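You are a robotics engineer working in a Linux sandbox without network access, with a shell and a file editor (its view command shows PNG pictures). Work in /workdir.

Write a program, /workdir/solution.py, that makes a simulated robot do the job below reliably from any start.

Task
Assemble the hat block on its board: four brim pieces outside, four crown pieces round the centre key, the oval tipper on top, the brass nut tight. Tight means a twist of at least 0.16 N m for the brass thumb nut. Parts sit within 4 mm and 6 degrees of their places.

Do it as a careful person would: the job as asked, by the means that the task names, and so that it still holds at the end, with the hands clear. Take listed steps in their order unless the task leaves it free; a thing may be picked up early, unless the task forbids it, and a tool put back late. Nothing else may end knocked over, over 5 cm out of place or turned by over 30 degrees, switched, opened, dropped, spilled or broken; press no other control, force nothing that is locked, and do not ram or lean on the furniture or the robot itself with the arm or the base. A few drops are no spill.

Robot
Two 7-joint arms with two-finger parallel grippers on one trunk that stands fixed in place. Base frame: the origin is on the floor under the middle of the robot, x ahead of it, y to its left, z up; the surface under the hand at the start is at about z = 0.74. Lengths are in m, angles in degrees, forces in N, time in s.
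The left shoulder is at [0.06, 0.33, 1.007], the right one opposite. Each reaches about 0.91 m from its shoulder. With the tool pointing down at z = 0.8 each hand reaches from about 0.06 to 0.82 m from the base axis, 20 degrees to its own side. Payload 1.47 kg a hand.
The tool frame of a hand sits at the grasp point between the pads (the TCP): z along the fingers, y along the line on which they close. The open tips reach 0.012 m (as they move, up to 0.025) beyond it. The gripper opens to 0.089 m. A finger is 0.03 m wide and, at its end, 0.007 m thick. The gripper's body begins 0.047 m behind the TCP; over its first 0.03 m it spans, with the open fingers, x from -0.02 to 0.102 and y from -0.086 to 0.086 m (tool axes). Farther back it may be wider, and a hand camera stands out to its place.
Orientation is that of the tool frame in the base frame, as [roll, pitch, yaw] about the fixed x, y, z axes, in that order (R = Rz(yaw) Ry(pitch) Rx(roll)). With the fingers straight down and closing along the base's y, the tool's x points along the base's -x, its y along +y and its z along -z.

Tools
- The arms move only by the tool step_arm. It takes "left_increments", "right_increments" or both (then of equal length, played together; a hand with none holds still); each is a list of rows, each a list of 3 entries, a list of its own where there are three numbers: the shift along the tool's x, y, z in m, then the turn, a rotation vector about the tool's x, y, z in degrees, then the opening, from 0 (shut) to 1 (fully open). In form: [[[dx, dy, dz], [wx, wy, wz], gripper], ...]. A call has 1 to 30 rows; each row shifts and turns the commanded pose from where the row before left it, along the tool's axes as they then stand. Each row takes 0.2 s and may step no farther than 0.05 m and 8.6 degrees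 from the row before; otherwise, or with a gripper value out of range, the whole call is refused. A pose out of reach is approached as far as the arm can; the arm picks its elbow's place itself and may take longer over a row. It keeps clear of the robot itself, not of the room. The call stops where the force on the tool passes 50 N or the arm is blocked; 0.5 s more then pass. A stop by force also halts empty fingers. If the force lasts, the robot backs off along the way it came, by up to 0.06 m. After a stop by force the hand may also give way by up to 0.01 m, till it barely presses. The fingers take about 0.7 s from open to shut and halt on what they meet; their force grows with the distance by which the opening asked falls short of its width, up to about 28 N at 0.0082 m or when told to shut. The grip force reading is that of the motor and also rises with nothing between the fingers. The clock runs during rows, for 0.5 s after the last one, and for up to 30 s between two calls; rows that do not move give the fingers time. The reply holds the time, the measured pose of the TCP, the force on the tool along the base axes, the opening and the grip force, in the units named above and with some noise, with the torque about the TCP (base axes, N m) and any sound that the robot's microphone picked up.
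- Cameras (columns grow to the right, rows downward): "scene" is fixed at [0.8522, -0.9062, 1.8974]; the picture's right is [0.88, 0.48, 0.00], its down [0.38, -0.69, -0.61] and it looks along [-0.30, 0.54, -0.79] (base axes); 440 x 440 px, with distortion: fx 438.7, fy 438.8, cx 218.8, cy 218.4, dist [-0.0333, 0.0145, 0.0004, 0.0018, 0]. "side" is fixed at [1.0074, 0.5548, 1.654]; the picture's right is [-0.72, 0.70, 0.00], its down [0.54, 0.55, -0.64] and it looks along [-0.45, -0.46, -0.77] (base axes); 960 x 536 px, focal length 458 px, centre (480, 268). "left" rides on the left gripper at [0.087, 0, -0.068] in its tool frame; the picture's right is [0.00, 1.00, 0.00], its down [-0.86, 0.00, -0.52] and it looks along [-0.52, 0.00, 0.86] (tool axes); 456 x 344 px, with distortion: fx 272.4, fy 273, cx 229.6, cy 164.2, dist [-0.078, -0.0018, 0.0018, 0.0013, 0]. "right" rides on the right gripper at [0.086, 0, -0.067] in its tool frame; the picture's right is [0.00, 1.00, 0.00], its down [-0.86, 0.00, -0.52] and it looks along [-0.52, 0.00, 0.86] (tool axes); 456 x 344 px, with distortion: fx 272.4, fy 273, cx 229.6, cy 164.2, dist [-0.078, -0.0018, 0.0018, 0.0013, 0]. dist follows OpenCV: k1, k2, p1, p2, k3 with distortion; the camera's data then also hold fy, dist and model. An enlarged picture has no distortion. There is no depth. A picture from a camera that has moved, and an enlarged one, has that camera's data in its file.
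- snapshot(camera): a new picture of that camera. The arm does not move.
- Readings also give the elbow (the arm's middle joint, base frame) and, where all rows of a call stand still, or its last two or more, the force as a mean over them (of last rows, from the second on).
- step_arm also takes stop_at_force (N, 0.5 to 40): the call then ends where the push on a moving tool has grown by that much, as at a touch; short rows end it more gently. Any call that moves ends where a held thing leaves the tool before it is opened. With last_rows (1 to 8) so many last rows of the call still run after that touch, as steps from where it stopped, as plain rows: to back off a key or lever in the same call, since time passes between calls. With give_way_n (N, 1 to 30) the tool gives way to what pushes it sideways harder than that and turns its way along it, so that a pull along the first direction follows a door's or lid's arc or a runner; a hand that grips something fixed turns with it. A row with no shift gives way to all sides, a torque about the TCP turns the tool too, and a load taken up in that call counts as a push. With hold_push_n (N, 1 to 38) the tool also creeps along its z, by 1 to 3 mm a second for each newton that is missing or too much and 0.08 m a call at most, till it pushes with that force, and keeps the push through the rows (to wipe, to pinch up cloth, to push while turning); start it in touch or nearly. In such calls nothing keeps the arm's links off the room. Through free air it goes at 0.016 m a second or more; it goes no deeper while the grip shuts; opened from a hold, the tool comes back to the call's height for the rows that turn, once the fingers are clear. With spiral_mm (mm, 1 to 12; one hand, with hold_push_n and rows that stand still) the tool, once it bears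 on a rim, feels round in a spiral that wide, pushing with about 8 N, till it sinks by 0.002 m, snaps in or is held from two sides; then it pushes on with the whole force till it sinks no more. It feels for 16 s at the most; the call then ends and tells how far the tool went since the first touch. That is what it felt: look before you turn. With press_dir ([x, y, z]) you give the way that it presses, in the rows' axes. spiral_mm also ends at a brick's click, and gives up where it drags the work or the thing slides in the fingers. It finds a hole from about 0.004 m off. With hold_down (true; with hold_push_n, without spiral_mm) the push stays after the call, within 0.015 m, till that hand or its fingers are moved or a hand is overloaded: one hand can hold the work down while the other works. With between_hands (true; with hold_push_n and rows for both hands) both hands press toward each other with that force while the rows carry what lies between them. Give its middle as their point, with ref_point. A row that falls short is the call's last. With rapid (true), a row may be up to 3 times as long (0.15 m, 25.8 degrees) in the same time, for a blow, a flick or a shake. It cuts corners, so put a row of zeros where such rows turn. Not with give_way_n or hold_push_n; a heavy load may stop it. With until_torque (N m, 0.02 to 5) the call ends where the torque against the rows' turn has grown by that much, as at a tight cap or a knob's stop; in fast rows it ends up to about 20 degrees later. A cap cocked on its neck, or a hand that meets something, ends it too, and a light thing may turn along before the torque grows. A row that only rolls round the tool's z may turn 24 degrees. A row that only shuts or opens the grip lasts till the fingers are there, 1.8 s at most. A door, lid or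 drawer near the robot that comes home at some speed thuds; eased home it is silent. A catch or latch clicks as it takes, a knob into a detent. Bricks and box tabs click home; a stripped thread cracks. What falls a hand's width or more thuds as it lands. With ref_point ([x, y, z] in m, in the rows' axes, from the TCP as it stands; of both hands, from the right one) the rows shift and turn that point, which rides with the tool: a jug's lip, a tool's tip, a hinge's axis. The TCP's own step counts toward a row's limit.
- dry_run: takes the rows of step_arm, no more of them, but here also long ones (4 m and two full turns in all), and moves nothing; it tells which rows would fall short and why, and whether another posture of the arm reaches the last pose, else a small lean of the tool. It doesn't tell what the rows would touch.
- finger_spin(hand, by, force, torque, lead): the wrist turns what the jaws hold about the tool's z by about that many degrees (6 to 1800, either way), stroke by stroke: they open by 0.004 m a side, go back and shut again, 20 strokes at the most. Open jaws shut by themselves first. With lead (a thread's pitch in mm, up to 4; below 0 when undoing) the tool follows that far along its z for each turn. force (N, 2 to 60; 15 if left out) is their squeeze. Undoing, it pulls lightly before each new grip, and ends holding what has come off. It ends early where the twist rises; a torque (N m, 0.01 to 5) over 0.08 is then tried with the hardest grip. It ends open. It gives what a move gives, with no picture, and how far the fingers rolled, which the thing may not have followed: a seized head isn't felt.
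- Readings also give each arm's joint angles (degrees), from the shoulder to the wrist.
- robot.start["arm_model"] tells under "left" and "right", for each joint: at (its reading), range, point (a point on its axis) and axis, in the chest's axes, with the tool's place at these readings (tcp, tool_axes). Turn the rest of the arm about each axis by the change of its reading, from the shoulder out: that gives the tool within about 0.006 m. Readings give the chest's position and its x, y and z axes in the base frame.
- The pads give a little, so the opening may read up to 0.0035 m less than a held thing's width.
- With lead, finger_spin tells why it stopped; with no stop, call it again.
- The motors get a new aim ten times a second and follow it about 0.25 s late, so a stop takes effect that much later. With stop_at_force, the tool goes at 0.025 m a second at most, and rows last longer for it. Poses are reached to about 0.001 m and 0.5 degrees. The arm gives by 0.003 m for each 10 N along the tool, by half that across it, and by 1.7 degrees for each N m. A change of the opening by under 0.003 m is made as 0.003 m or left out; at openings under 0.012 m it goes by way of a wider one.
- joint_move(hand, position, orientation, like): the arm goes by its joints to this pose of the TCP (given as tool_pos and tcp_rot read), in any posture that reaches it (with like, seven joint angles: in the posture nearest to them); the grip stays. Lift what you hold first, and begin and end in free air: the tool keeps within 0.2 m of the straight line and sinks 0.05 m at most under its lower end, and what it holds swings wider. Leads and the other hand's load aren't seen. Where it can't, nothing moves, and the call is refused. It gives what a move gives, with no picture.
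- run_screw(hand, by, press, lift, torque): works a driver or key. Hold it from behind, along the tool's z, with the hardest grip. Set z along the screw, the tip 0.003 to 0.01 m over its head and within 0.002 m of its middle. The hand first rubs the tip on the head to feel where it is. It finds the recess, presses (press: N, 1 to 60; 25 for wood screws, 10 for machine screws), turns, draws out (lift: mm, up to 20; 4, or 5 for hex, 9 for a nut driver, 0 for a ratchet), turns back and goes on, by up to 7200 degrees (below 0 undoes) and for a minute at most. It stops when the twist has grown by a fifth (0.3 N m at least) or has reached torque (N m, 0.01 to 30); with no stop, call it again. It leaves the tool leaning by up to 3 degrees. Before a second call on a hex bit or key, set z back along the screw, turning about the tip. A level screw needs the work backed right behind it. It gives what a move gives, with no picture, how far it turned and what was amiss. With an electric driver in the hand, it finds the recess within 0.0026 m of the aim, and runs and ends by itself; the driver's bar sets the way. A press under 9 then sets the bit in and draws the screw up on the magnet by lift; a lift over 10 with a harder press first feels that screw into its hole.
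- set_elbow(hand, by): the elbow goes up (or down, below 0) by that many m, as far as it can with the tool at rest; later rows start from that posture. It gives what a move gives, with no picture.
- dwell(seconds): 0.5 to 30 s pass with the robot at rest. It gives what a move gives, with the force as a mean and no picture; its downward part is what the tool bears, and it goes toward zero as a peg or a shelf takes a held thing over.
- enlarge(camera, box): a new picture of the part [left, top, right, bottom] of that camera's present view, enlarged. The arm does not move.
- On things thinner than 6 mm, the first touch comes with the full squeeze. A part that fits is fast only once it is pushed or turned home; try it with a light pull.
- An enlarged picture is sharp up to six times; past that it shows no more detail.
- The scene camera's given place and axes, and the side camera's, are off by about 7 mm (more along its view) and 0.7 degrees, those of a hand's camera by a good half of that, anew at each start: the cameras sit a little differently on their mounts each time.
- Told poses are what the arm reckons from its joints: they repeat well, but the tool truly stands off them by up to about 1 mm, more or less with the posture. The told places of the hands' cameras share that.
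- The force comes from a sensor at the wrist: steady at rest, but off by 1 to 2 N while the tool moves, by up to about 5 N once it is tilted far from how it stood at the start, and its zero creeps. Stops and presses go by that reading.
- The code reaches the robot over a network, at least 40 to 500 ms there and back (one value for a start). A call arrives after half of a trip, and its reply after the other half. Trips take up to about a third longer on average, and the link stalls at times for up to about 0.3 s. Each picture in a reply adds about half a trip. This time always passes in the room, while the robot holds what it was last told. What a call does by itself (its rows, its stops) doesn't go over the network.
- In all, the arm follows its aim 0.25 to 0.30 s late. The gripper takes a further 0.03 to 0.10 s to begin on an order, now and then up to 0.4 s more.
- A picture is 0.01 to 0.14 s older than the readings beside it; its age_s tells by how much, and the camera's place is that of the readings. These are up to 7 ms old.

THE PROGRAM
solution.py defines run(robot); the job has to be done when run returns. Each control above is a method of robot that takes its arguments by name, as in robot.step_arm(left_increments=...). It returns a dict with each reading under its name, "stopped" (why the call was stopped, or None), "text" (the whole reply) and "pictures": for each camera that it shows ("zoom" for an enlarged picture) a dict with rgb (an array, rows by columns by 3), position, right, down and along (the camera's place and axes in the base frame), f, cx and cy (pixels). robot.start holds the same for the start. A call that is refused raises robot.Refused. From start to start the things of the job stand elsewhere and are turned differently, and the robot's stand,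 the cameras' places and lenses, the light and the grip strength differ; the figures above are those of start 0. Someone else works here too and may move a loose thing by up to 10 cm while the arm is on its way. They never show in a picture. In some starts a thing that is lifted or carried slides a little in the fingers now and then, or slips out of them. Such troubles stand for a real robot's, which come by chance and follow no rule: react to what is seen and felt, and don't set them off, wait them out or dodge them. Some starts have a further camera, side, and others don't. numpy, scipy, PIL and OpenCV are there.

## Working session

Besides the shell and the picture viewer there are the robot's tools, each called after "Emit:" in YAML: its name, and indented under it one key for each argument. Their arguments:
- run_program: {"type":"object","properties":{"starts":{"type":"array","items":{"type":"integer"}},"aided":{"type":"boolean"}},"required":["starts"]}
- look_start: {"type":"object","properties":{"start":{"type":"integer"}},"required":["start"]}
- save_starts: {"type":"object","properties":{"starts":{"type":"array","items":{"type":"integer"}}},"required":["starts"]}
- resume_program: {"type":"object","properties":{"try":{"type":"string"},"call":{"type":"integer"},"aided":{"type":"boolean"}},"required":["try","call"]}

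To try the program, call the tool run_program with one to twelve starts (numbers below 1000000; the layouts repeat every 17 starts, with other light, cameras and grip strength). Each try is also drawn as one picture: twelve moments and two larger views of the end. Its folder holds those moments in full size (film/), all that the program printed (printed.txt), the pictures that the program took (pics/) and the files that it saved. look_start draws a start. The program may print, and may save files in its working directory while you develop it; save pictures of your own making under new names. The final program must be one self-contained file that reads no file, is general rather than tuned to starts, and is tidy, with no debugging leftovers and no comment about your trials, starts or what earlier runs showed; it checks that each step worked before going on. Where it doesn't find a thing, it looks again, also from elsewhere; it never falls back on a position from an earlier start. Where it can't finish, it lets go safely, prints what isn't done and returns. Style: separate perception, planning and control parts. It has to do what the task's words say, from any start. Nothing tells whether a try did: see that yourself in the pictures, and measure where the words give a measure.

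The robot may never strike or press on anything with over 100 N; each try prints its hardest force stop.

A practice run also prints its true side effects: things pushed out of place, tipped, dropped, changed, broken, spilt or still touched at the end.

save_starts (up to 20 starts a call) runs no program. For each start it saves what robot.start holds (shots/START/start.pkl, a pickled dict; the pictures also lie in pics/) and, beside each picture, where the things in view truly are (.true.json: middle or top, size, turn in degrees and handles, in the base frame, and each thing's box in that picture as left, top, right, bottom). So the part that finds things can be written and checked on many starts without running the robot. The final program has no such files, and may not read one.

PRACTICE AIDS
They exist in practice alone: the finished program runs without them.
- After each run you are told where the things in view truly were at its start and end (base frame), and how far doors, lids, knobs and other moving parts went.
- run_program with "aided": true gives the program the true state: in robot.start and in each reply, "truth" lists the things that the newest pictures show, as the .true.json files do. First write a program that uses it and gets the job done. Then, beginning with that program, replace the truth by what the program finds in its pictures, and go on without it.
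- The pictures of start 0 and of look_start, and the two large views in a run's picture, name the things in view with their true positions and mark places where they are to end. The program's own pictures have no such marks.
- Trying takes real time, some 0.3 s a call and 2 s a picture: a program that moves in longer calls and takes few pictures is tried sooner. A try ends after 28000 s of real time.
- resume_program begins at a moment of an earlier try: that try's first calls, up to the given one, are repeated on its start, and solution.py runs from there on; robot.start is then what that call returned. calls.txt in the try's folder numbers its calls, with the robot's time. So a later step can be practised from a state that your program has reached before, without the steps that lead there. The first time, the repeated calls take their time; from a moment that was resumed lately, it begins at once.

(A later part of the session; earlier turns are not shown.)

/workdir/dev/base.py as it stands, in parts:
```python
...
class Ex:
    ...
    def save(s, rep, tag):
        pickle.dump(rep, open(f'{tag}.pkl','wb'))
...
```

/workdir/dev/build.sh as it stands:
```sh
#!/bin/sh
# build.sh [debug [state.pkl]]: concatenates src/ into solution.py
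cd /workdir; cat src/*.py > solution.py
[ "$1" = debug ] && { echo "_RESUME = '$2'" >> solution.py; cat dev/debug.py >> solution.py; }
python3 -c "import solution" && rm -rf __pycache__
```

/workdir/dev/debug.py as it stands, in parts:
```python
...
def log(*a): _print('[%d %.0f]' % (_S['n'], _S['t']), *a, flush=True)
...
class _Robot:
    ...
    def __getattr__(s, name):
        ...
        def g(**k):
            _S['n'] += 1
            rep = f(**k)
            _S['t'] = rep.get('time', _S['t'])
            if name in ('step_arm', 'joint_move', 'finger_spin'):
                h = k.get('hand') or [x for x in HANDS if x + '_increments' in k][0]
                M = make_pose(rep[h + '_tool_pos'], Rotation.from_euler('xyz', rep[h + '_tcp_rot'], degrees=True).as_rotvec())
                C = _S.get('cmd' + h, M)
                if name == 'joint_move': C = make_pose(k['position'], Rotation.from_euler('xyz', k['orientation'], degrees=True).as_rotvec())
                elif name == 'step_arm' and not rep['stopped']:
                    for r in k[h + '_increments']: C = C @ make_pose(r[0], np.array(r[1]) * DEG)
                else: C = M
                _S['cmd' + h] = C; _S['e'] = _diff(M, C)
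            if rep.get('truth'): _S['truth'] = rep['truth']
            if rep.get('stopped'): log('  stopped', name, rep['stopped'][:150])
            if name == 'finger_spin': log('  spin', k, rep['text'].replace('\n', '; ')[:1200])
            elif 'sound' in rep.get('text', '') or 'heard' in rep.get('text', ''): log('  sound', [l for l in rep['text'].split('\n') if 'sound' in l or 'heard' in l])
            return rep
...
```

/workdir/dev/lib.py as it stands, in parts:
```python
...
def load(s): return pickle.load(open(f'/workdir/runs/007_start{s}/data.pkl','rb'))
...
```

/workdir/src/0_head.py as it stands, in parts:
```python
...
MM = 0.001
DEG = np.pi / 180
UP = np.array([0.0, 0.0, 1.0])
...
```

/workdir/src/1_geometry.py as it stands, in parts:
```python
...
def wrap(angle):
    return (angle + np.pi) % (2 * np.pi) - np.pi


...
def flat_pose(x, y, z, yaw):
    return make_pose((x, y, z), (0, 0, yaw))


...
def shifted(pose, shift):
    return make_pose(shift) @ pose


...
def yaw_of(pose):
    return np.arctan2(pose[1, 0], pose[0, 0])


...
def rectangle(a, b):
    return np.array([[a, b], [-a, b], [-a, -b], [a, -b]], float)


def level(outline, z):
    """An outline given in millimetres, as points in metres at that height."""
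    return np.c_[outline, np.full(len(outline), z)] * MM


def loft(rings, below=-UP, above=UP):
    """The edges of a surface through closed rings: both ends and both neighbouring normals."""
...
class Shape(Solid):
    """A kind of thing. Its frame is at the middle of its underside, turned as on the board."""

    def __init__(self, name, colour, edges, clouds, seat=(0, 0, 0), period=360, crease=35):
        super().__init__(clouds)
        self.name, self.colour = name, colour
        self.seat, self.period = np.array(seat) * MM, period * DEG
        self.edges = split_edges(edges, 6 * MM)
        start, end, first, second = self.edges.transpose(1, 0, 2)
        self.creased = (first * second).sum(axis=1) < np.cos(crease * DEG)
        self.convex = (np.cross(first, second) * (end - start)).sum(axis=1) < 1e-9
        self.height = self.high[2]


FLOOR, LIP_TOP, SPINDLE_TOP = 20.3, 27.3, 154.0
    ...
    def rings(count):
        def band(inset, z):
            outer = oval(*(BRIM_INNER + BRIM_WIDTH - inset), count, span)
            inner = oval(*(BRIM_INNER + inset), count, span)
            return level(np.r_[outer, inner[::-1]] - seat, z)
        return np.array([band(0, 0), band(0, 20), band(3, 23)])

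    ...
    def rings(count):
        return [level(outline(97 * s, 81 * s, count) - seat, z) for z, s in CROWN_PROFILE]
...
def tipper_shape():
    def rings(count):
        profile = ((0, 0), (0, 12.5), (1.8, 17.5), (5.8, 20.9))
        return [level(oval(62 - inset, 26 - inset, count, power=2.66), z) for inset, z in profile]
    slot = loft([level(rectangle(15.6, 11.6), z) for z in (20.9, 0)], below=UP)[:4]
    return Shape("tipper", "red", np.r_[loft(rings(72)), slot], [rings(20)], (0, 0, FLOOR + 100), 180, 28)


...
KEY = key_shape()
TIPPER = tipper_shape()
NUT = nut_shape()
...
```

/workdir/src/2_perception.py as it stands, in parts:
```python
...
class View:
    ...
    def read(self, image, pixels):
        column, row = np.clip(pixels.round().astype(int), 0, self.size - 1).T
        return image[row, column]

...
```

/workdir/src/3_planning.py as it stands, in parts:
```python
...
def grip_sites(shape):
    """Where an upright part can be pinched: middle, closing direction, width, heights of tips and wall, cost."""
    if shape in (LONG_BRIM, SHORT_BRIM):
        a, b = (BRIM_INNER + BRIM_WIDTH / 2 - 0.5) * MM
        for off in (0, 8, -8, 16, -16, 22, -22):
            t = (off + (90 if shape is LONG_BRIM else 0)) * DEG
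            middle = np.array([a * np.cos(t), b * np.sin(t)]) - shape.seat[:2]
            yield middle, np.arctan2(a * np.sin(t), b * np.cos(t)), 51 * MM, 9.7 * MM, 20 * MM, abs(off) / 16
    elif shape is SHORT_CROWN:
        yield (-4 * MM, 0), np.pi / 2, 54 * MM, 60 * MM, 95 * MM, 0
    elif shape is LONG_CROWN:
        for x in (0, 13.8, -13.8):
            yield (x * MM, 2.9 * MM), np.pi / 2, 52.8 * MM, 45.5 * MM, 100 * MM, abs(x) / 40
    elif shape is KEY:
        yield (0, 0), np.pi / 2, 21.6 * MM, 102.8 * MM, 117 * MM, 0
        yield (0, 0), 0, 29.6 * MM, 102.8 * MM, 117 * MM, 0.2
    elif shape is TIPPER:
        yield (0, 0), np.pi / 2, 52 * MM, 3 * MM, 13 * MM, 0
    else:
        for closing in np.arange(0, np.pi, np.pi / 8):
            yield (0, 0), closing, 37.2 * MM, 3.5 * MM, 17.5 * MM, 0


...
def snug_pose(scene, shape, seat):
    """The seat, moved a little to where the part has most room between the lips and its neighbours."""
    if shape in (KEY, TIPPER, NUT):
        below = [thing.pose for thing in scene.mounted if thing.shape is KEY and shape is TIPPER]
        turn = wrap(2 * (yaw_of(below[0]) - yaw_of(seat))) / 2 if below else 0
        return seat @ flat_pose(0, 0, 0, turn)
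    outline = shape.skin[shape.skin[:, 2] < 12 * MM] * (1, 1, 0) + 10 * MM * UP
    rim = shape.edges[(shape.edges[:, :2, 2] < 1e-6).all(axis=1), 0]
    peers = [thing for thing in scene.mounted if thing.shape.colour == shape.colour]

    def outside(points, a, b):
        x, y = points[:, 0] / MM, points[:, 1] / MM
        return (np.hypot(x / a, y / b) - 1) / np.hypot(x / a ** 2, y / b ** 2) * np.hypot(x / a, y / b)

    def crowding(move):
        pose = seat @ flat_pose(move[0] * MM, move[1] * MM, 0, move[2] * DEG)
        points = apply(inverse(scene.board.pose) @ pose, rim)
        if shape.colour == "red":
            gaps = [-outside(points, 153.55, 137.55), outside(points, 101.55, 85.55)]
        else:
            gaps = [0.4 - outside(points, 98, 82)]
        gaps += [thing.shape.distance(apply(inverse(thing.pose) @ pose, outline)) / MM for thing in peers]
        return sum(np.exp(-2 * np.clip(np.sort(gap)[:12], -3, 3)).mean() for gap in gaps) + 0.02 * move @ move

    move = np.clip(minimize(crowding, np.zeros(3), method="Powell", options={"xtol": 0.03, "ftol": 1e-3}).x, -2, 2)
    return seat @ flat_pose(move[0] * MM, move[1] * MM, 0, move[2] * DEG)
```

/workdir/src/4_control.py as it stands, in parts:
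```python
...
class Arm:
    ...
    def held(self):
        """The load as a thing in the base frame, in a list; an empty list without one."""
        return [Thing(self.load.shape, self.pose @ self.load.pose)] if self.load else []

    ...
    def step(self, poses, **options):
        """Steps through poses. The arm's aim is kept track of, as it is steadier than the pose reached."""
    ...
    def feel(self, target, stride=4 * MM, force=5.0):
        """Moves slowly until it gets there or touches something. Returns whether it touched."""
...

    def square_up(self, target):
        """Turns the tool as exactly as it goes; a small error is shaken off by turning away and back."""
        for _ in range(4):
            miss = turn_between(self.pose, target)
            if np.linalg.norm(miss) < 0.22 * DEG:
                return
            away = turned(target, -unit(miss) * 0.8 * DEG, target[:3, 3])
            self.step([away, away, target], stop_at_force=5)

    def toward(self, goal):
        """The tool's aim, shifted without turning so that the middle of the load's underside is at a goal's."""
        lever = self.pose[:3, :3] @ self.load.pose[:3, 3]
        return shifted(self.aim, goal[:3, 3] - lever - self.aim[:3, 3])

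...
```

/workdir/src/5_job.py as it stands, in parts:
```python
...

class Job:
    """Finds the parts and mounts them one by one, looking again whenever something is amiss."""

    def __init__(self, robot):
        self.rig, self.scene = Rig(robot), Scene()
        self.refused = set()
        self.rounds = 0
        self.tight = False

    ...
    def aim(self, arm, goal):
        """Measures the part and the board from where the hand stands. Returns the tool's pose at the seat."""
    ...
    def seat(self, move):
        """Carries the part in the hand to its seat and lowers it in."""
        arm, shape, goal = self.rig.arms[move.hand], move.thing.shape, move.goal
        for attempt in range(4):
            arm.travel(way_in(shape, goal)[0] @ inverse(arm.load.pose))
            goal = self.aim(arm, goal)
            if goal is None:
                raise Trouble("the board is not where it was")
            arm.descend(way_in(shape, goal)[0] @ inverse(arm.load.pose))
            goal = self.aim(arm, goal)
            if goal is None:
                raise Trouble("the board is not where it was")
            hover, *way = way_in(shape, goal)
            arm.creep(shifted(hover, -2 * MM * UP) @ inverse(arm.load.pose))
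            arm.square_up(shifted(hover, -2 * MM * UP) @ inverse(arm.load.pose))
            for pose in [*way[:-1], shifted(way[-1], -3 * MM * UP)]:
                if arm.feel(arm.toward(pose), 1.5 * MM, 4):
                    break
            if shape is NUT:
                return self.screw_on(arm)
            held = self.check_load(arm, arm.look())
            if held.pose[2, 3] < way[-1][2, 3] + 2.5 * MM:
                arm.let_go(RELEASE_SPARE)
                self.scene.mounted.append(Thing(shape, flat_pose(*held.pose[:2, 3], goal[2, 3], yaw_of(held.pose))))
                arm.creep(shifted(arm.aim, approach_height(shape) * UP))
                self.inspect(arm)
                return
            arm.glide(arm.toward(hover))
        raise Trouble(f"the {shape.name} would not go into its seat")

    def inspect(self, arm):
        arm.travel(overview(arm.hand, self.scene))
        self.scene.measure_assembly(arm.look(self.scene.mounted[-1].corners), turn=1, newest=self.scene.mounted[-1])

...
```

```bash
cd /workdir; cat > dev/show.sh <<'E'
#!/bin/sh
# show.sh DIR FROM TO : the log between two calls
awk -F'[[ ]' -v a=${2:-0} -v b=${3:-99999} '($2>=a && $2<=b) || !/^\[/' runs/$1*/printed.txt | grep -v '^ *$' | grep -v 'force on the tool changed' | sed 's/ cpu [0-9.]*$//; s/ e ([^)]*)//; s/-0\.0/0/g; s/0\.0\([ |)]\)/0\1/g' | cut -c1-${W:-200}
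E
chmod +x dev/show.sh; dev/show.sh 014 | grep -v '  gap 8\|  gap 7\|loose'
```

```text
[332 0] CAL (3.9 0.9 2.5|-0.3 0.2 0) (2.5 -1.2 10.4|-0.2 0 -0.2)
[332 0] PLAN long crown piece right at [ 0.689 -0.192] c0.3 p0 r0 g(14,3) o75 seat[0.49 0.07]
[340 593]   feel  (-0.2 0.4 -0.5|-0.1 -0.1 0.1) [ 0.  -0.2  0.3] 
[342 594]   feel  (0.1 -0.4 0.1|-0.1 -0.1 0) [-0.2 -0.1  0.1] 
[343 597]   feel  (0.2 -0.2 0.1|-0.1 -0.1 0) [0.4 0.  0.2] 
[344 599]   gap 0 -> 51.2 [1.1 0.2 0.1]
[349 608]   held 0.98 (-1.1 -0.2 -0.5|0.1 -0.1 -0.3)
[349 608]   asm True 0.82 [538.1  72.3 740.9] 92.81 (-0.5 1.5 0|0 0 0.5) (0.1 -0.9 0|-0.1 0 0.2) (0.5 0.1 0|0 0 -0.4)
[349 608]   snug (0.6 0.9 0|0 0 -0.4)
[352 618]   feel  (0 -0.2 0|0.1 0.1 0) [ 0.  -0.3 -2.6] 
[353 618]   held 0.77 (-1.4 0 -0.6|0.2 0 -0.2)
[353 618]   asm True 0.88 [538.1  72.1 740.6] 92.81 (-0.4 1.5 0|0 0 0.5) (0.1 -0.9 0|-0.1 0 0.2) (0.5 0.1 0|0 0 -0.4)
[353 618]   snug (0.6 0.9 0|0 0 -0.4)
[354 620]   feel  (0.3 -0.1 0.4|0.2 0.3 0) [ 0.  -0.2 -2.8] 
[357 623]   square (-0.5 0.4 -0.1|-0.2 0.1 0.1)
[358 626]   feel  (-0.3 -0.1 -0.2|-0.2 0.2 0.1) [ 0.2 -0.2 -2.9] 
[359 628]   feel  (0.1 -0.6 0.2|-0.2 0.1 0) [ 0.4 -0.3 -2.8] 
[360 629]   feel  (-0.4 -0.2 0.7|-0.2 -0.1 0.1) [ 1.8 -0.1 -3. ] 
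[361 631]   feel  (0.4 -0.1 0.6|-0.2 -0.2 0.1) [ 2.5  0.3 -1.7] 
[362 632]   feel TOUCH (0.5 0 3.1|-0.2 -0.2 0.1) [ 2.9  0.2 -1.4] [30.1, 31.3, 17.9, 99.9, -15.6, 48.7, -36.7]
[363 632]   held 0.97 (-1.3 -0.5 -1.5|-0.3 0 -0.1)
[364 634]   gap 57.7 -> 58.1 [ 0.9 -0.1  0. ]
[365 637]   feel  (-0.4 0.4 0.5|0.1 0 0.1) [ 0.  -0.1  0.3] 
[370 642]   asm True 0.82 [538.   70.9 741.1] 92.73 (0.1 -0.9 0|-0.1 0 0.2) (0.6 0.2 0|0 0 -0.5) (1.4 0.5 0|0 0 -0.7)
[370 642] TRUE board [0.537, 0.072] -87.0 lbp(-2.2 -0.2 -0.8|2 t0) lbp(-1.1 0.7 -0.8|0 t0) sbp(1.8 2.7 -0.8|1 t0) sbp(0.7 0.8 -0.8|0 t0) scp(0.3 -1.4 -0.3|0 t0) scp(0.3 -0.4 -0.3|-1 t0) lcp(0.9 0.8 -0
[370 642] PLAN long crown piece right at [ 0.698 -0.292] c0.3 p0 r0 g(-14,3) o75 seat[0.59 0.07]
[378 656]   feel  (0.4 0.3 -1.1|-0.1 0.2 -0.4) [ 0.  -0.3  0.2] 
[380 658]   feel  (-0.6 -0.2 1.0|-0.1 0.1 -0.4) [ 0.1 -0.2  0.2] 
[381 661]   feel  (-0.2 -0.3 -0.4|-0.1 0.1 -0.4) [ 0.  -0.1  0. ] 
[382 663]   gap 0 -> 52.5 [ 1.  -0.1 -0.1]
[387 671]   held 0.98 (-0.2 0.8 -0.8|-0.2 0.1 0.2)
[387 671]   asm True 0.77 [538.6  72.5 740.8] 92.74 (0.1 -0.9 0|-0.1 0 0.2) (0.6 0.3 0|0 0 -0.5) (1.4 0.5 0|0 0 -0.7)
[387 671]   snug (0.3 0.4 0|0 0 -0.2)
[389 679]   feel  (-0.3 0.7 1.0|0.2 -0.2 -0.1) [ 0.1 -0.4 -2.7] 
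[390 682]   feel  (-0.6 -1.4 -0.7|0.2 -0.1 -0.1) [ 0.1 -0.1 -3.4] 
[391 682]   held 0.92 (-0.4 1.1 -1.2|-0.2 0.4 0.1)
[391 682]   asm True 0.83 [538.4  72.3 740.5] 92.74 (0.1 -0.9 0|-0.1 0 0.2) (0.6 0.3 0|0 0 -0.5) (1.4 0.5 0|0 0 -0.7)
[391 682]   snug (0.3 0.4 0|0 0 -0.2)
[392 684]   feel  (0.1 -0.3 -0.1|0 0.3 0) [ 0.3 -0.2 -3.1] 
[395 688]   square (-0.4 0.4 -0.3|0.1 0 -0.1)
[396 691]   feel  (-0.1 0.1 0.3|0.1 0.1 -0.1) [ 0.2 -0.5 -2.9] 
[397 692]   feel  (0 -0.2 0.1|0 0.1 -0.1) [ 0.2 -0.1 -2.9] 
[398 694]   feel  (0.2 0.1 -0.4|0 0.1 -0.1) [-0.2 -0.4 -2.9] 
[399 695]   feel  (-0.3 0.1 0.5|0 0.1 -0.1) [-0.4 -0.3 -2.8] 
[400 697]   feel TOUCH (-0.5 0.5 3.0|0 0.1 -0.1) [-0.2 -0.1 -2. ] [29.1, 55.6, 16.1, 57.1, -12.3, 71.7, -49.6]
[401 697]   held 0.96 (-0.5 0.7 -1.6|-0.4 0.3 0.5)
[402 698]   gap 59.0 -> 59.1 [-1.6  0.1  0.4]
[403 702]   feel  (0.1 0.3 -0.7|0.1 0 0) [ 0.2 -0.3  0. ] 
[409 708]   asm True 0.84 [538.2  71.  740.8] 92.77 (0.5 0.2 0|0 0 -0.5) (1.5 0.6 0|0 0 -0.7) (0.1 0.1 0|0 0 -0.5)
[409 708] TRUE board [0.537, 0.072] -87.0 lbp(-2.2 -0.2 -0.8|2 t0) lbp(-1.1 0.7 -0.8|0 t0) sbp(1.8 2.7 -0.8|1 t0) sbp(0.7 0.8 -0.8|0 t0) scp(0.3 -1.4 -0.3|0 t0) scp(0.3 -0.4 -0.3|-1 t0) lcp(0.9 0.8 -0
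[409 708] PLAN centre key right at [ 0.621 -0.446] c0 p0 r0 g(0,-0) o44 seat[0.54 0.07]
[415 718]   gap 43.6 -> 43.9 [-0.2 -0.4  0.1]
[417 722]   feel  (-0.5 0.5 0.8|0.2 -0.1 0.2) [-0.1 -0.3  0.2] 
[419 724]   feel  (0.1 -0.3 -0.6|-0.1 0 -0.2) [ 0.  -1.1 -0.6] 
[420 726]   feel  (0.4 0.2 -0.1|-0.1 0.1 -0.1) [ 0.  -0.2  0.4] 
[421 728]   gap 0 -> 22.1 [ 0.2 -0.4  0.3]
[426 738]   held 0.87 (-1.2 1.0 0.7|-0.2 -0.3 -0.2)
[426 738]   asm True 0.85 [538.6  72.1 740.8] 92.78 (0.5 0.3 0|0 0 -0.5) (1.5 0.6 0|0 0 -0.7) (0.1 0.3 0|0 0 -0.4)
[426 738]   snug (0 0 0|0 0 0)
[428 742]   feel  (0.6 -0.3 -0.8|0.1 -0.2 -0.3) [ 0.3  0.  -1.4] 
[430 742]   held 0.87 (-1.2 0.7 0.5|-0.2 -0.2 0)
[430 742]   asm True 0.85 [538.6  72.1 740.9] 92.78 (0.5 0.3 0|0 0 -0.5) (1.5 0.6 0|0 0 -0.7) (0.1 0.3 0|0 0 -0.4)
[430 742]   snug (0 0 0|0 0 0)
[431 744]   feel  (0 0.8 -0.2|0 -0.2 -0.4) [ 0.1  0.  -1.3] 
[432 745]   square (0.4 0.3 -0.3|0 -0.1 0)
[433 748]   feel  (0.2 -0.1 0|0 -0.1 0) [ 0.  -0.6 -1.7] 
[434 751]   feel TOUCH (0.2 0 6.5|0.1 -0.2 -0.1) [-0.2  0.3  0.7] [23.4, 33.7, 25.8, 67.7, -13.9, 81.4, -45.2]
[435 751]   held 0.81 (-0.8 0.6 0.5|-0.2 -0.1 0)
[440 755]   held 0.86 (-1.1 0.7 0.4|-0.3 -0.3 -0.2)
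[440 755]   asm True 0.84 [538.6  72.1 740.9] 92.79 (0.5 0.3 0|0 0 -0.5) (1.5 0.6 0|0 0 -0.7) (0.1 0.3 0|0 0 -0.3)
[440 755]   snug (0 0 0|0 0 0)
[442 758]   feel  (0.1 -0.7 0.3|-0.1 0.3 0) [ 0.  -0.8 -1.4] 
[444 758]   held 0.87 (-0.7 0.6 1.0|-0.1 -0.2 -0.2)
[444 758]   asm True 0.85 [538.6  72.1 740.7] 92.79 (0.5 0.3 0|0 0 -0.6) (1.5 0.7 0|0 0 -0.7) (0.1 0.3 0|0 0 -0.3)
[444 758]   snug (0 0 0|0 0 0)
[445 760]   feel  (0 -0.1 0|-0.2 0.5 0) [-0.2 -0.4 -1.4] 
[449 766]   square (0.4 -0.1 0.2|-0.1 0.2 0.1)
[450 768]   feel  (-0.5 0.3 0.5|-0.2 0.2 0.1) [ 0.1 -0.3 -0.8] 
[451 772]   feel  (-0.6 -0.1 0.4|-0.2 0.2 0.1) [ 0.  -0.4 -1.2] 
[452 774]   feel  (0.3 0.1 0.1|-0.2 0.2 0.1) [-0.3 -0.2 -1.3] 
[453 781]   feel  (-0.1 -0.1 -1.1|-0.2 0.2 0.1) [ 0.1 -0.1 -1.6] 
[454 787]   feel  (-0.4 -0.4 -2.1|-0.2 0.2 0.1) [-0.3  0.  -1.2] 
[455 790]   feel TOUCH (-0.3 0.3 1.7|-0.2 0.2 0.1) [-0.6 -0.1 -1.7] [22.3, 36.8, 24.4, 81.7, -15.5, 65.1, -43.8]
[456 790]   held 0.57 (-0.7 0.8 0.1|0.3 -1.2 0.2)
[457 791]   gap 28.6 -> 28.7 [-0.2 -0.2  0. ]
[458 794]   feel  (0.1 -0.2 -0.2|0 0 0) [ 0.4 -0.1 -0.1] 
[463 798]   asm True 0.83 [537.9  71.3 740.1] 92.69 (1.5 0.7 0|0 0 -0.7) (0.1 0.3 0|0 0 -0.4) (-0.5 -0.3 0|0 0 -0.1)
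[463 798] TRUE board [0.537, 0.072] -87.0 lbp(-2.2 -0.2 -0.8|2 t0) lbp(-1.1 0.7 -0.8|0 t0) sbp(1.8 2.7 -0.8|1 t0) sbp(0.7 0.8 -0.8|0 t0) scp(0.3 -1.4 -0.3|0 t0) scp(0.3 -0.4 -0.3|-1 t0) lcp(0.9 0.8 -0
[463 798] PLAN tipper right at [ 0.4   -0.225] c0 p0 r0 g(-0,0) o74 seat[0.54 0.07]
[472 818]   feel  (0.2 -0.6 -0.3|-0.4 -0.1 0.4) [-0.2 -0.3  0.4] 
[474 819]   feel  (0 -0.6 0.2|-0.4 -0.1 0.4) [0.3 0.  0.3] 
[475 822]   feel  (0 -0.4 0.7|-0.4 -0.1 0.4) [-0.1  0.   0.4] 
[476 823]   gap 0 -> 52.1 [0.2 0.1 0.4]
[481 832]   held 0.69 (0.4 0.6 -0.1|0.1 0.6 0.4)
[481 832]   asm True 0.87 [538.4  72.3 740.8] 92.71 (1.5 0.7 0|0 0 -0.7) (0 0.2 0|0 0 -0.3) (-0.5 -0.3 0|0 0 -0.1)
[481 832]   snug (0 0 0|0 0 -0.1)
[483 836]   feel  (0.4 -0.4 0.1|-0.1 0.1 0.2) [ 0.6 -0.1 -0.1] 
[485 836]   held 0.72 (0.8 0.9 0.2|0.3 0.5 0.3)
[485 836]   asm True 0.89 [538.5  72.5 740.5] 92.73 (1.4 0.7 0|0 0 -0.7) (-0.1 0.3 0|0 0 -0.3) (-0.5 -0.3 0|0 0 -0.1)
[485 836]   snug (0 0 0|0 0 -0.1)
[486 838]   feel  (-0.1 -0.1 0.4|-0.1 -0.3 0.2) [-0.3  0.   0.3] 
[490 843]   square (-0.1 0.1 0.2|-0.2 -0.1 0.3)
[491 847]   feel TOUCH (0.5 0 6.0|-0.1 -0.1 0.3) [0.3 0.1 0.9] [32.3, 33.8, 10.8, 81.2, -7.4, 65.7, -48.8]
[492 847]   held 0.73 (0.7 0.6 0|0.2 0.4 0.3)
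[497 851]   held 0.70 (0.6 1.0 -0.1|0.3 0.6 0.3)
[497 851]   asm True 0.87 [538.6  72.4 740.6] 92.74 (1.4 0.8 0|0 0 -0.7) (-0.1 0.3 0|0 0 -0.2) (-0.5 -0.3 0|0 0 -0.1)
[497 851]   snug (0 0 0|0 0 -0.1)
[499 855]   feel  (0.2 -0.4 -0.4|-0.1 -0.1 -0.1) [ 0.2  0.5 -0.4] 
[501 855]   held 0.71 (0.7 0.8 -0.1|0.2 0.6 0.3)
[501 855]   asm True 0.89 [538.5  72.4 740.5] 92.75 (1.4 0.8 0|0 0 -0.7) (-0.1 0.3 0|0 0 -0.2) (-0.5 -0.3 0|0 0 -0.1)
[501 855]   snug (0 0 0|0 0 -0.1)
[502 857]   feel  (0.2 -0.2 -0.2|0 -0.2 -0.2) [-0.1  0.  -0.4] 
[504 860]   square (0.1 -0.1 0.3|0 -0.2 -0.1)
[505 864]   feel TOUCH (0.3 0 6.3|0 -0.2 -0.1) [0.6 0.  0.8] [32.1, 33.9, 11.1, 81.2, -7.6, 65.8, -48.4]
[506 864]   held 0.73 (0.7 0.7 -0.1|0.3 0.6 0.3)
[511 868]   held 0.70 (0.5 0.7 0.1|0.4 0.6 0.2)
[511 868]   asm True 0.87 [538.3  72.4 740.6] 92.76 (1.4 0.8 0|0 0 -0.7) (-0.2 0.3 0|0 0 -0.2) (-0.5 -0.3 0|0 0 -0.1)
[511 868]   snug (0 0 0|0 0 -0.1)
[513 872]   feel  (0.3 -0.4 -0.6|-0.2 0.1 0) [ 0.6 -0.1  0. ] 
[515 872]   held 0.71 (0.7 0.5 0|0.3 0.7 0.3)
[515 872]   asm True 0.89 [538.3  72.4 740.5] 92.76 (1.4 0.8 0|0 0 -0.7) (-0.2 0.3 0|0 0 -0.2) (-0.5 -0.3 0|0 0 -0.1)
[515 872]   snug (0 0 0|0 0 -0.1)
[516 874]   feel  (-0.1 0 0.5|-0.1 0 -0.1) [ 0.6  0.2 -0.1] 
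[516 874]   square (-0.1 0 0.5|-0.1 0 -0.1)
[517 878]   feel TOUCH (0.4 0.2 6.2|-0.1 0 -0.1) [0.3 0.1 1. ] [31.9, 34.0, 11.4, 80.9, -7.8, 66.0, -48.3]
[518 878]   held 0.73 (0.4 0.7 -0.1|0.3 0.6 0.3)
[523 882]   held 0.70 (0.5 0.9 -0.4|0.3 0.7 0.3)
[523 882]   asm True 0.87 [538.5  72.4 740.6] 92.76 (1.4 0.8 0|0 0 -0.7) (-0.2 0.3 0|0 0 -0.2) (-0.5 -0.3 0|0 0 -0.1)
[523 882]   snug (0 0 0|0 0 -0.1)
[525 886]   feel  (0 -0.1 -0.2|-0.1 0 0) [ 0.   0.2 -0.3] 
[527 886]   held 0.72 (0.6 0.8 0|0.3 0.7 0.3)
[527 886]   asm True 0.90 [538.5  72.3 740.4] 92.76 (1.4 0.8 0|0 0 -0.7) (-0.2 0.3 0|0 0 -0.2) (-0.5 -0.3 0|0 0 -0.1)
[527 886]   snug (0 0 0|0 0 -0.1)
[528 888]   feel  (-0.4 0.2 0.7|-0.1 0 0) [ 0.2 -0.1 -0.2] 
[528 888]   square (-0.4 0.2 0.7|-0.1 0 0)
[529 893]   feel TOUCH (0.6 0.5 6.1|-0.1 0 0) [0.  0.1 0.7] [31.7, 34.1, 11.7, 80.8, -8.0, 66.1, -48.2]
[530 893]   held 0.73 (0.3 0.9 0|0.3 0.7 0.2)
[531 895] SAY Trouble with the tipper: the tipper would not go into its seat.
[531 895] END TRUE board [0.537, 0.072] -87.0 lbp(-2.2 -0.2 -0.8|2 t0) lbp(-1.1 0.7 -0.8|0 t0) sbp(1.8 2.7 -0.8|1 t0) sbp(0.7 0.8 -0.8|0 t0) scp(0.3 -1.4 -0.3|0 t0) scp(0.3 -0.4 -0.3|-1 t0) lcp(0.9 0.
```

```bash
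cd /workdir; W=400 dev/show.sh 014 531 531 | grep -o 'lcp.*'; python3 - <<'E'
from PIL import Image
a=[Image.open('/workdir/runs/014_start1/'+f) for f in ('o485_asm.jpg','o473_loose.jpg','o492_held.jpg')]
W=Image.new('RGB',(1824,1376)); W.paste(a[0],(0,0)); W.paste(a[1],(0,688)); W.paste(a[2],(912,688)); W.save('/workdir/m1.png')
E
```

```text
lcp(0.9 0.8 -0.3|0 t0) lcp(-0.1 0.8 -0.3|-1 t0) ck(-1.0 0.1 -0.8|0 t0) t(0 0 39.3|0 t0)
```

View /workdir/m1.png

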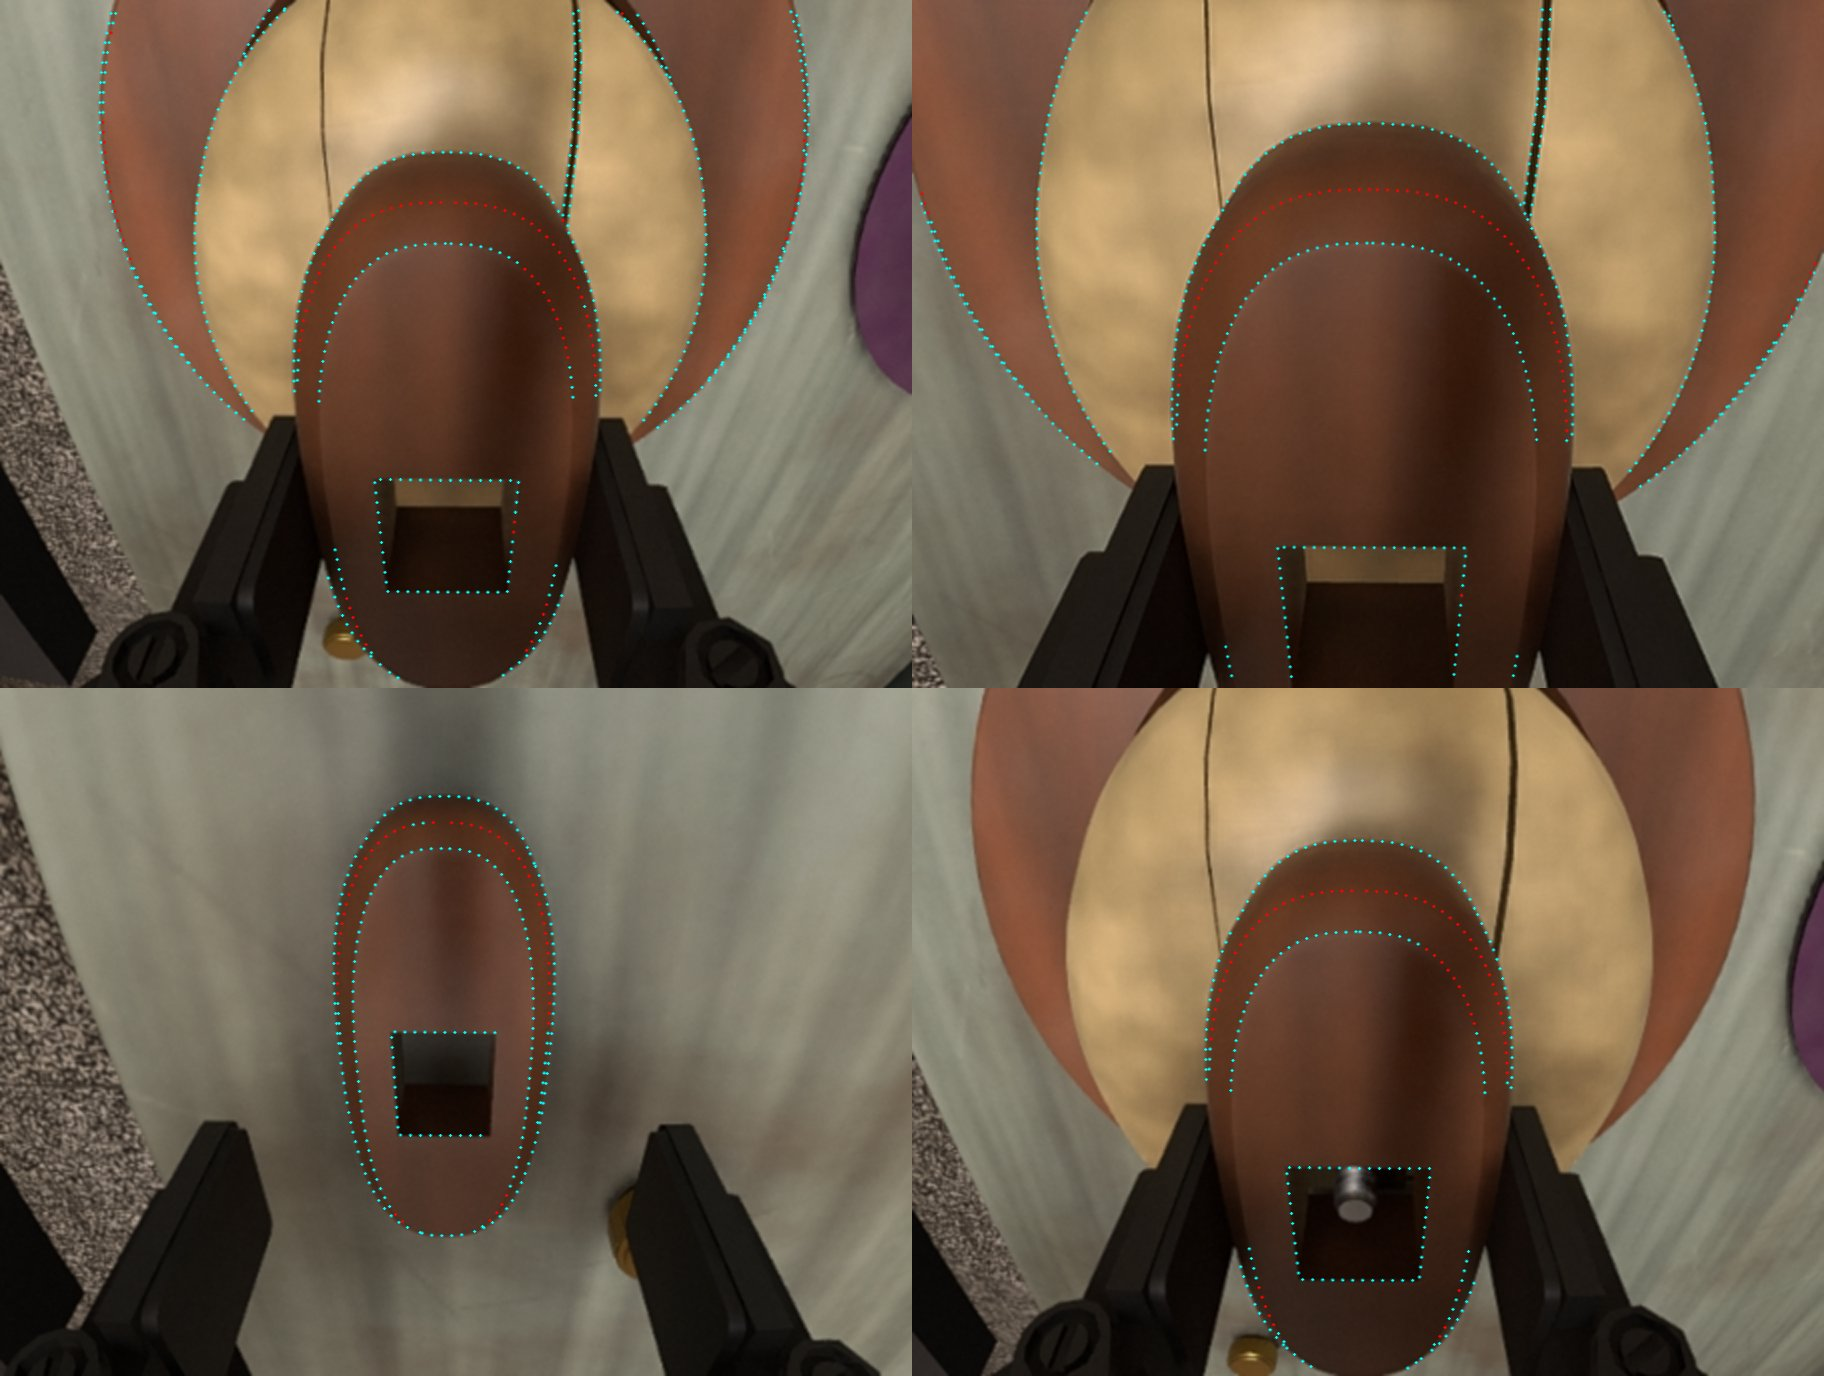

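```bash
cd /workdir; export OMP_NUM_THREADS=1 OPENBLAS_NUM_THREADS=1; sed -n '1p;463p;$p' runs/014_start1/calls.txt; python3 - <<'E'
p='src/1_geometry.py'; s=open(p).read()
s=s.replace('''    slot = loft([level(rectangle(15.6, 11.6), z) for z in (20.9, 0)], below=UP)[:4]
    return Shape("tipper", "red", np.r_[loft(rings(72)), slot], [rings(20)], (0, 0, FLOOR + 100), 180, 28)''','''    slot = loft([level(rectangle(15.6, 11.6), z) for z in (20.9, 0)], below=UP)[:4]
    return Shape("tipper", "red", np.r_[loft(rings(72)), slot], [rings(20)], (0, 0, FLOOR + 100), 180)''')
s=s.replace(", period=360, crease=35):",", period=360):").replace("np.cos(crease * DEG)","np.cos(35 * DEG)")
open(p,'w').write(s)
p='src/3_planning.py'; s=open(p).read()
s=s.replace('''    if shape in (KEY, TIPPER, NUT):
        below = [thing.pose for thing in scene.mounted if thing.shape is KEY and shape is TIPPER]
        turn = wrap(2 * (yaw_of(below[0]) - yaw_of(seat))) / 2 if below else 0
        return seat @ flat_pose(0, 0, 0, turn)
''','''    if shape is TIPPER:
        key = next(thing.pose for thing in scene.mounted if thing.shape is KEY)
        return flat_pose(*key[:2, 3], seat[2, 3], yaw_of(seat) + wrap(2 * (yaw_of(key) - yaw_of(seat))) / 2)
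    if shape in (KEY, NUT):
        return seat
''')
open(p,'w').write(s)
p='src/4_control.py'; s=open(p).read()
s=s.replace('''    def square_up(self, target):''','''    def wiggle(self):
        """Bears down lightly and feels round in a small spiral. Returns whether the load sank."""
        height = self.pose[2, 3]
        self.step([self.aim], hold_push_n=7, spiral_mm=3, press_dir=(-UP @ self.aim[:3, :3]).tolist())
        self.aim = self.pose
        return self.pose[2, 3] < height - 3 * MM

    def square_up(self, target):''')
open(p,'w').write(s)
p='src/5_job.py'; s=open(p).read()
s=s.replace('''            for pose in [*way[:-1], shifted(way[-1], -3 * MM * UP)]:
                if arm.feel(arm.toward(pose), 1.5 * MM, 4):
                    break
''','''            self.lower(arm, way)
''')
s=s.replace('''    def inspect(self, arm):''','''    def lower(self, arm, way):
        """Follows the way in until the part rests on something; a part that goes over a peg feels for it."""
        found = np.zeros(3)
        for pose in [*way[:-1], shifted(way[-1], -3 * MM * UP)]:
            pose = shifted(pose, found + _ERR)
            if arm.toward(pose)[2, 3] > arm.pose[2, 3] or not arm.feel(arm.toward(pose), 1.5 * MM, 4):
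                continue
            seated = arm.held()[0].pose[2, 3] < way[-1][2, 3] + 2.5 * MM
            if seated or arm.load.shape not in (KEY, TIPPER) or not arm.wiggle():
                return
            found += (arm.held()[0].pose - pose)[:3, 3] * (1, 1, 0)

    def inspect(self, arm):''')
s=s.replace("class Job:","_ERR = np.array([0.0012, 0.001, 0])\nclass Job:")
s=s.replace("pose = shifted(pose, found + _ERR)","pose = shifted(pose, found + _ERR * (arm.load.shape is not NUT))")
open(p,'w').write(s)
p='dev/debug.py'; s=open(p).read()
s=s.replace("if name == 'finger_spin': log(","if name == 'finger_spin' or 'spiral_mm' in k: log(").replace("log('  spin', k, rep['text'].replace('\\n', '; ')[:1200])","log('  spin', [l for l in rep['text'].split('\\n') if not l.startswith(('left', 'right', 'chest', 'time')) or l.startswith(h + '_f') or l.startswith(h + '_t') or l.startswith(h + '_w')], rep['stopped'])")
open(p,'w').write(s)
E
dev/build.sh debug /workdir/runs/014_start1/state0409.pkl
```

```text
1 3.7 s joint_move
463 798.9 s enlarge
531 894.6 s step_arm
```

Emit:
resume_program:
  try: "014_start1"
  call: 409
  aided: true

```text
start 1: the program ran to its end; ended at 936 s after 108 calls; force stops 0; side effects: none; picture: runs/015_start1/film.png
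truly, at the start (base frame, m): block board middle [0.537, 0.072, 0.817], turned -87.0 degrees; long brim piece middle [0.38, 0.411, 0.751], turned -87.0 degrees; long brim piece middle [0.53, 0.398, 0.751], turned -84.0 degrees; short brim piece middle [0.69, 0.338, 0.751], turned -116.0 degrees; short brim piece middle [0.72, 0.555, 0.751], turned 172.0 degrees; short crown piece middle [0.456, -0.488, 0.79], turned 149.0 degrees; short crown piece middle [0.54, -0.208, 0.79], turned -86.0 degrees; long crown piece middle [0.687, -0.191, 0.79], turned 7.0 degrees; long crown piece middle [0.696, -0.292, 0.79], turned -174.0 degrees; centre key block middle [0.62, -0.445, 0.798], turned 161.0 degrees; oval tipper middle [0.399, -0.225, 0.75], turned -91.0 degrees; brass thumb nut middle [0.47, -0.293, 0.75], turned 175.0 degrees
truly, at the end (base frame, m): block board middle [0.537, 0.072, 0.817], turned -87.0 degrees; long brim piece middle [0.445, 0.065, 0.771], turned 95.0 degrees; long brim piece middle [0.63, 0.078, 0.771], turned -87.0 degrees; short brim piece middle [0.546, -0.048, 0.771], turned -86.0 degrees; short brim piece middle [0.53, 0.191, 0.771], turned 93.0 degrees; short crown piece middle [0.54, 0.008, 0.81], turned -87.0 degrees; short crown piece middle [0.534, 0.136, 0.81], turned 92.0 degrees; long crown piece middle [0.482, 0.07, 0.81], turned 93.0 degrees; long crown piece middle [0.592, 0.075, 0.81], turned -88.0 degrees; centre key block middle [0.537, 0.072, 0.818], turned -87.0 degrees; oval tipper middle [0.536, 0.073, 0.87], turned -87.0 degrees; brass thumb nut middle [0.526, 0.047, 0.891], turned -55.0 degrees
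```

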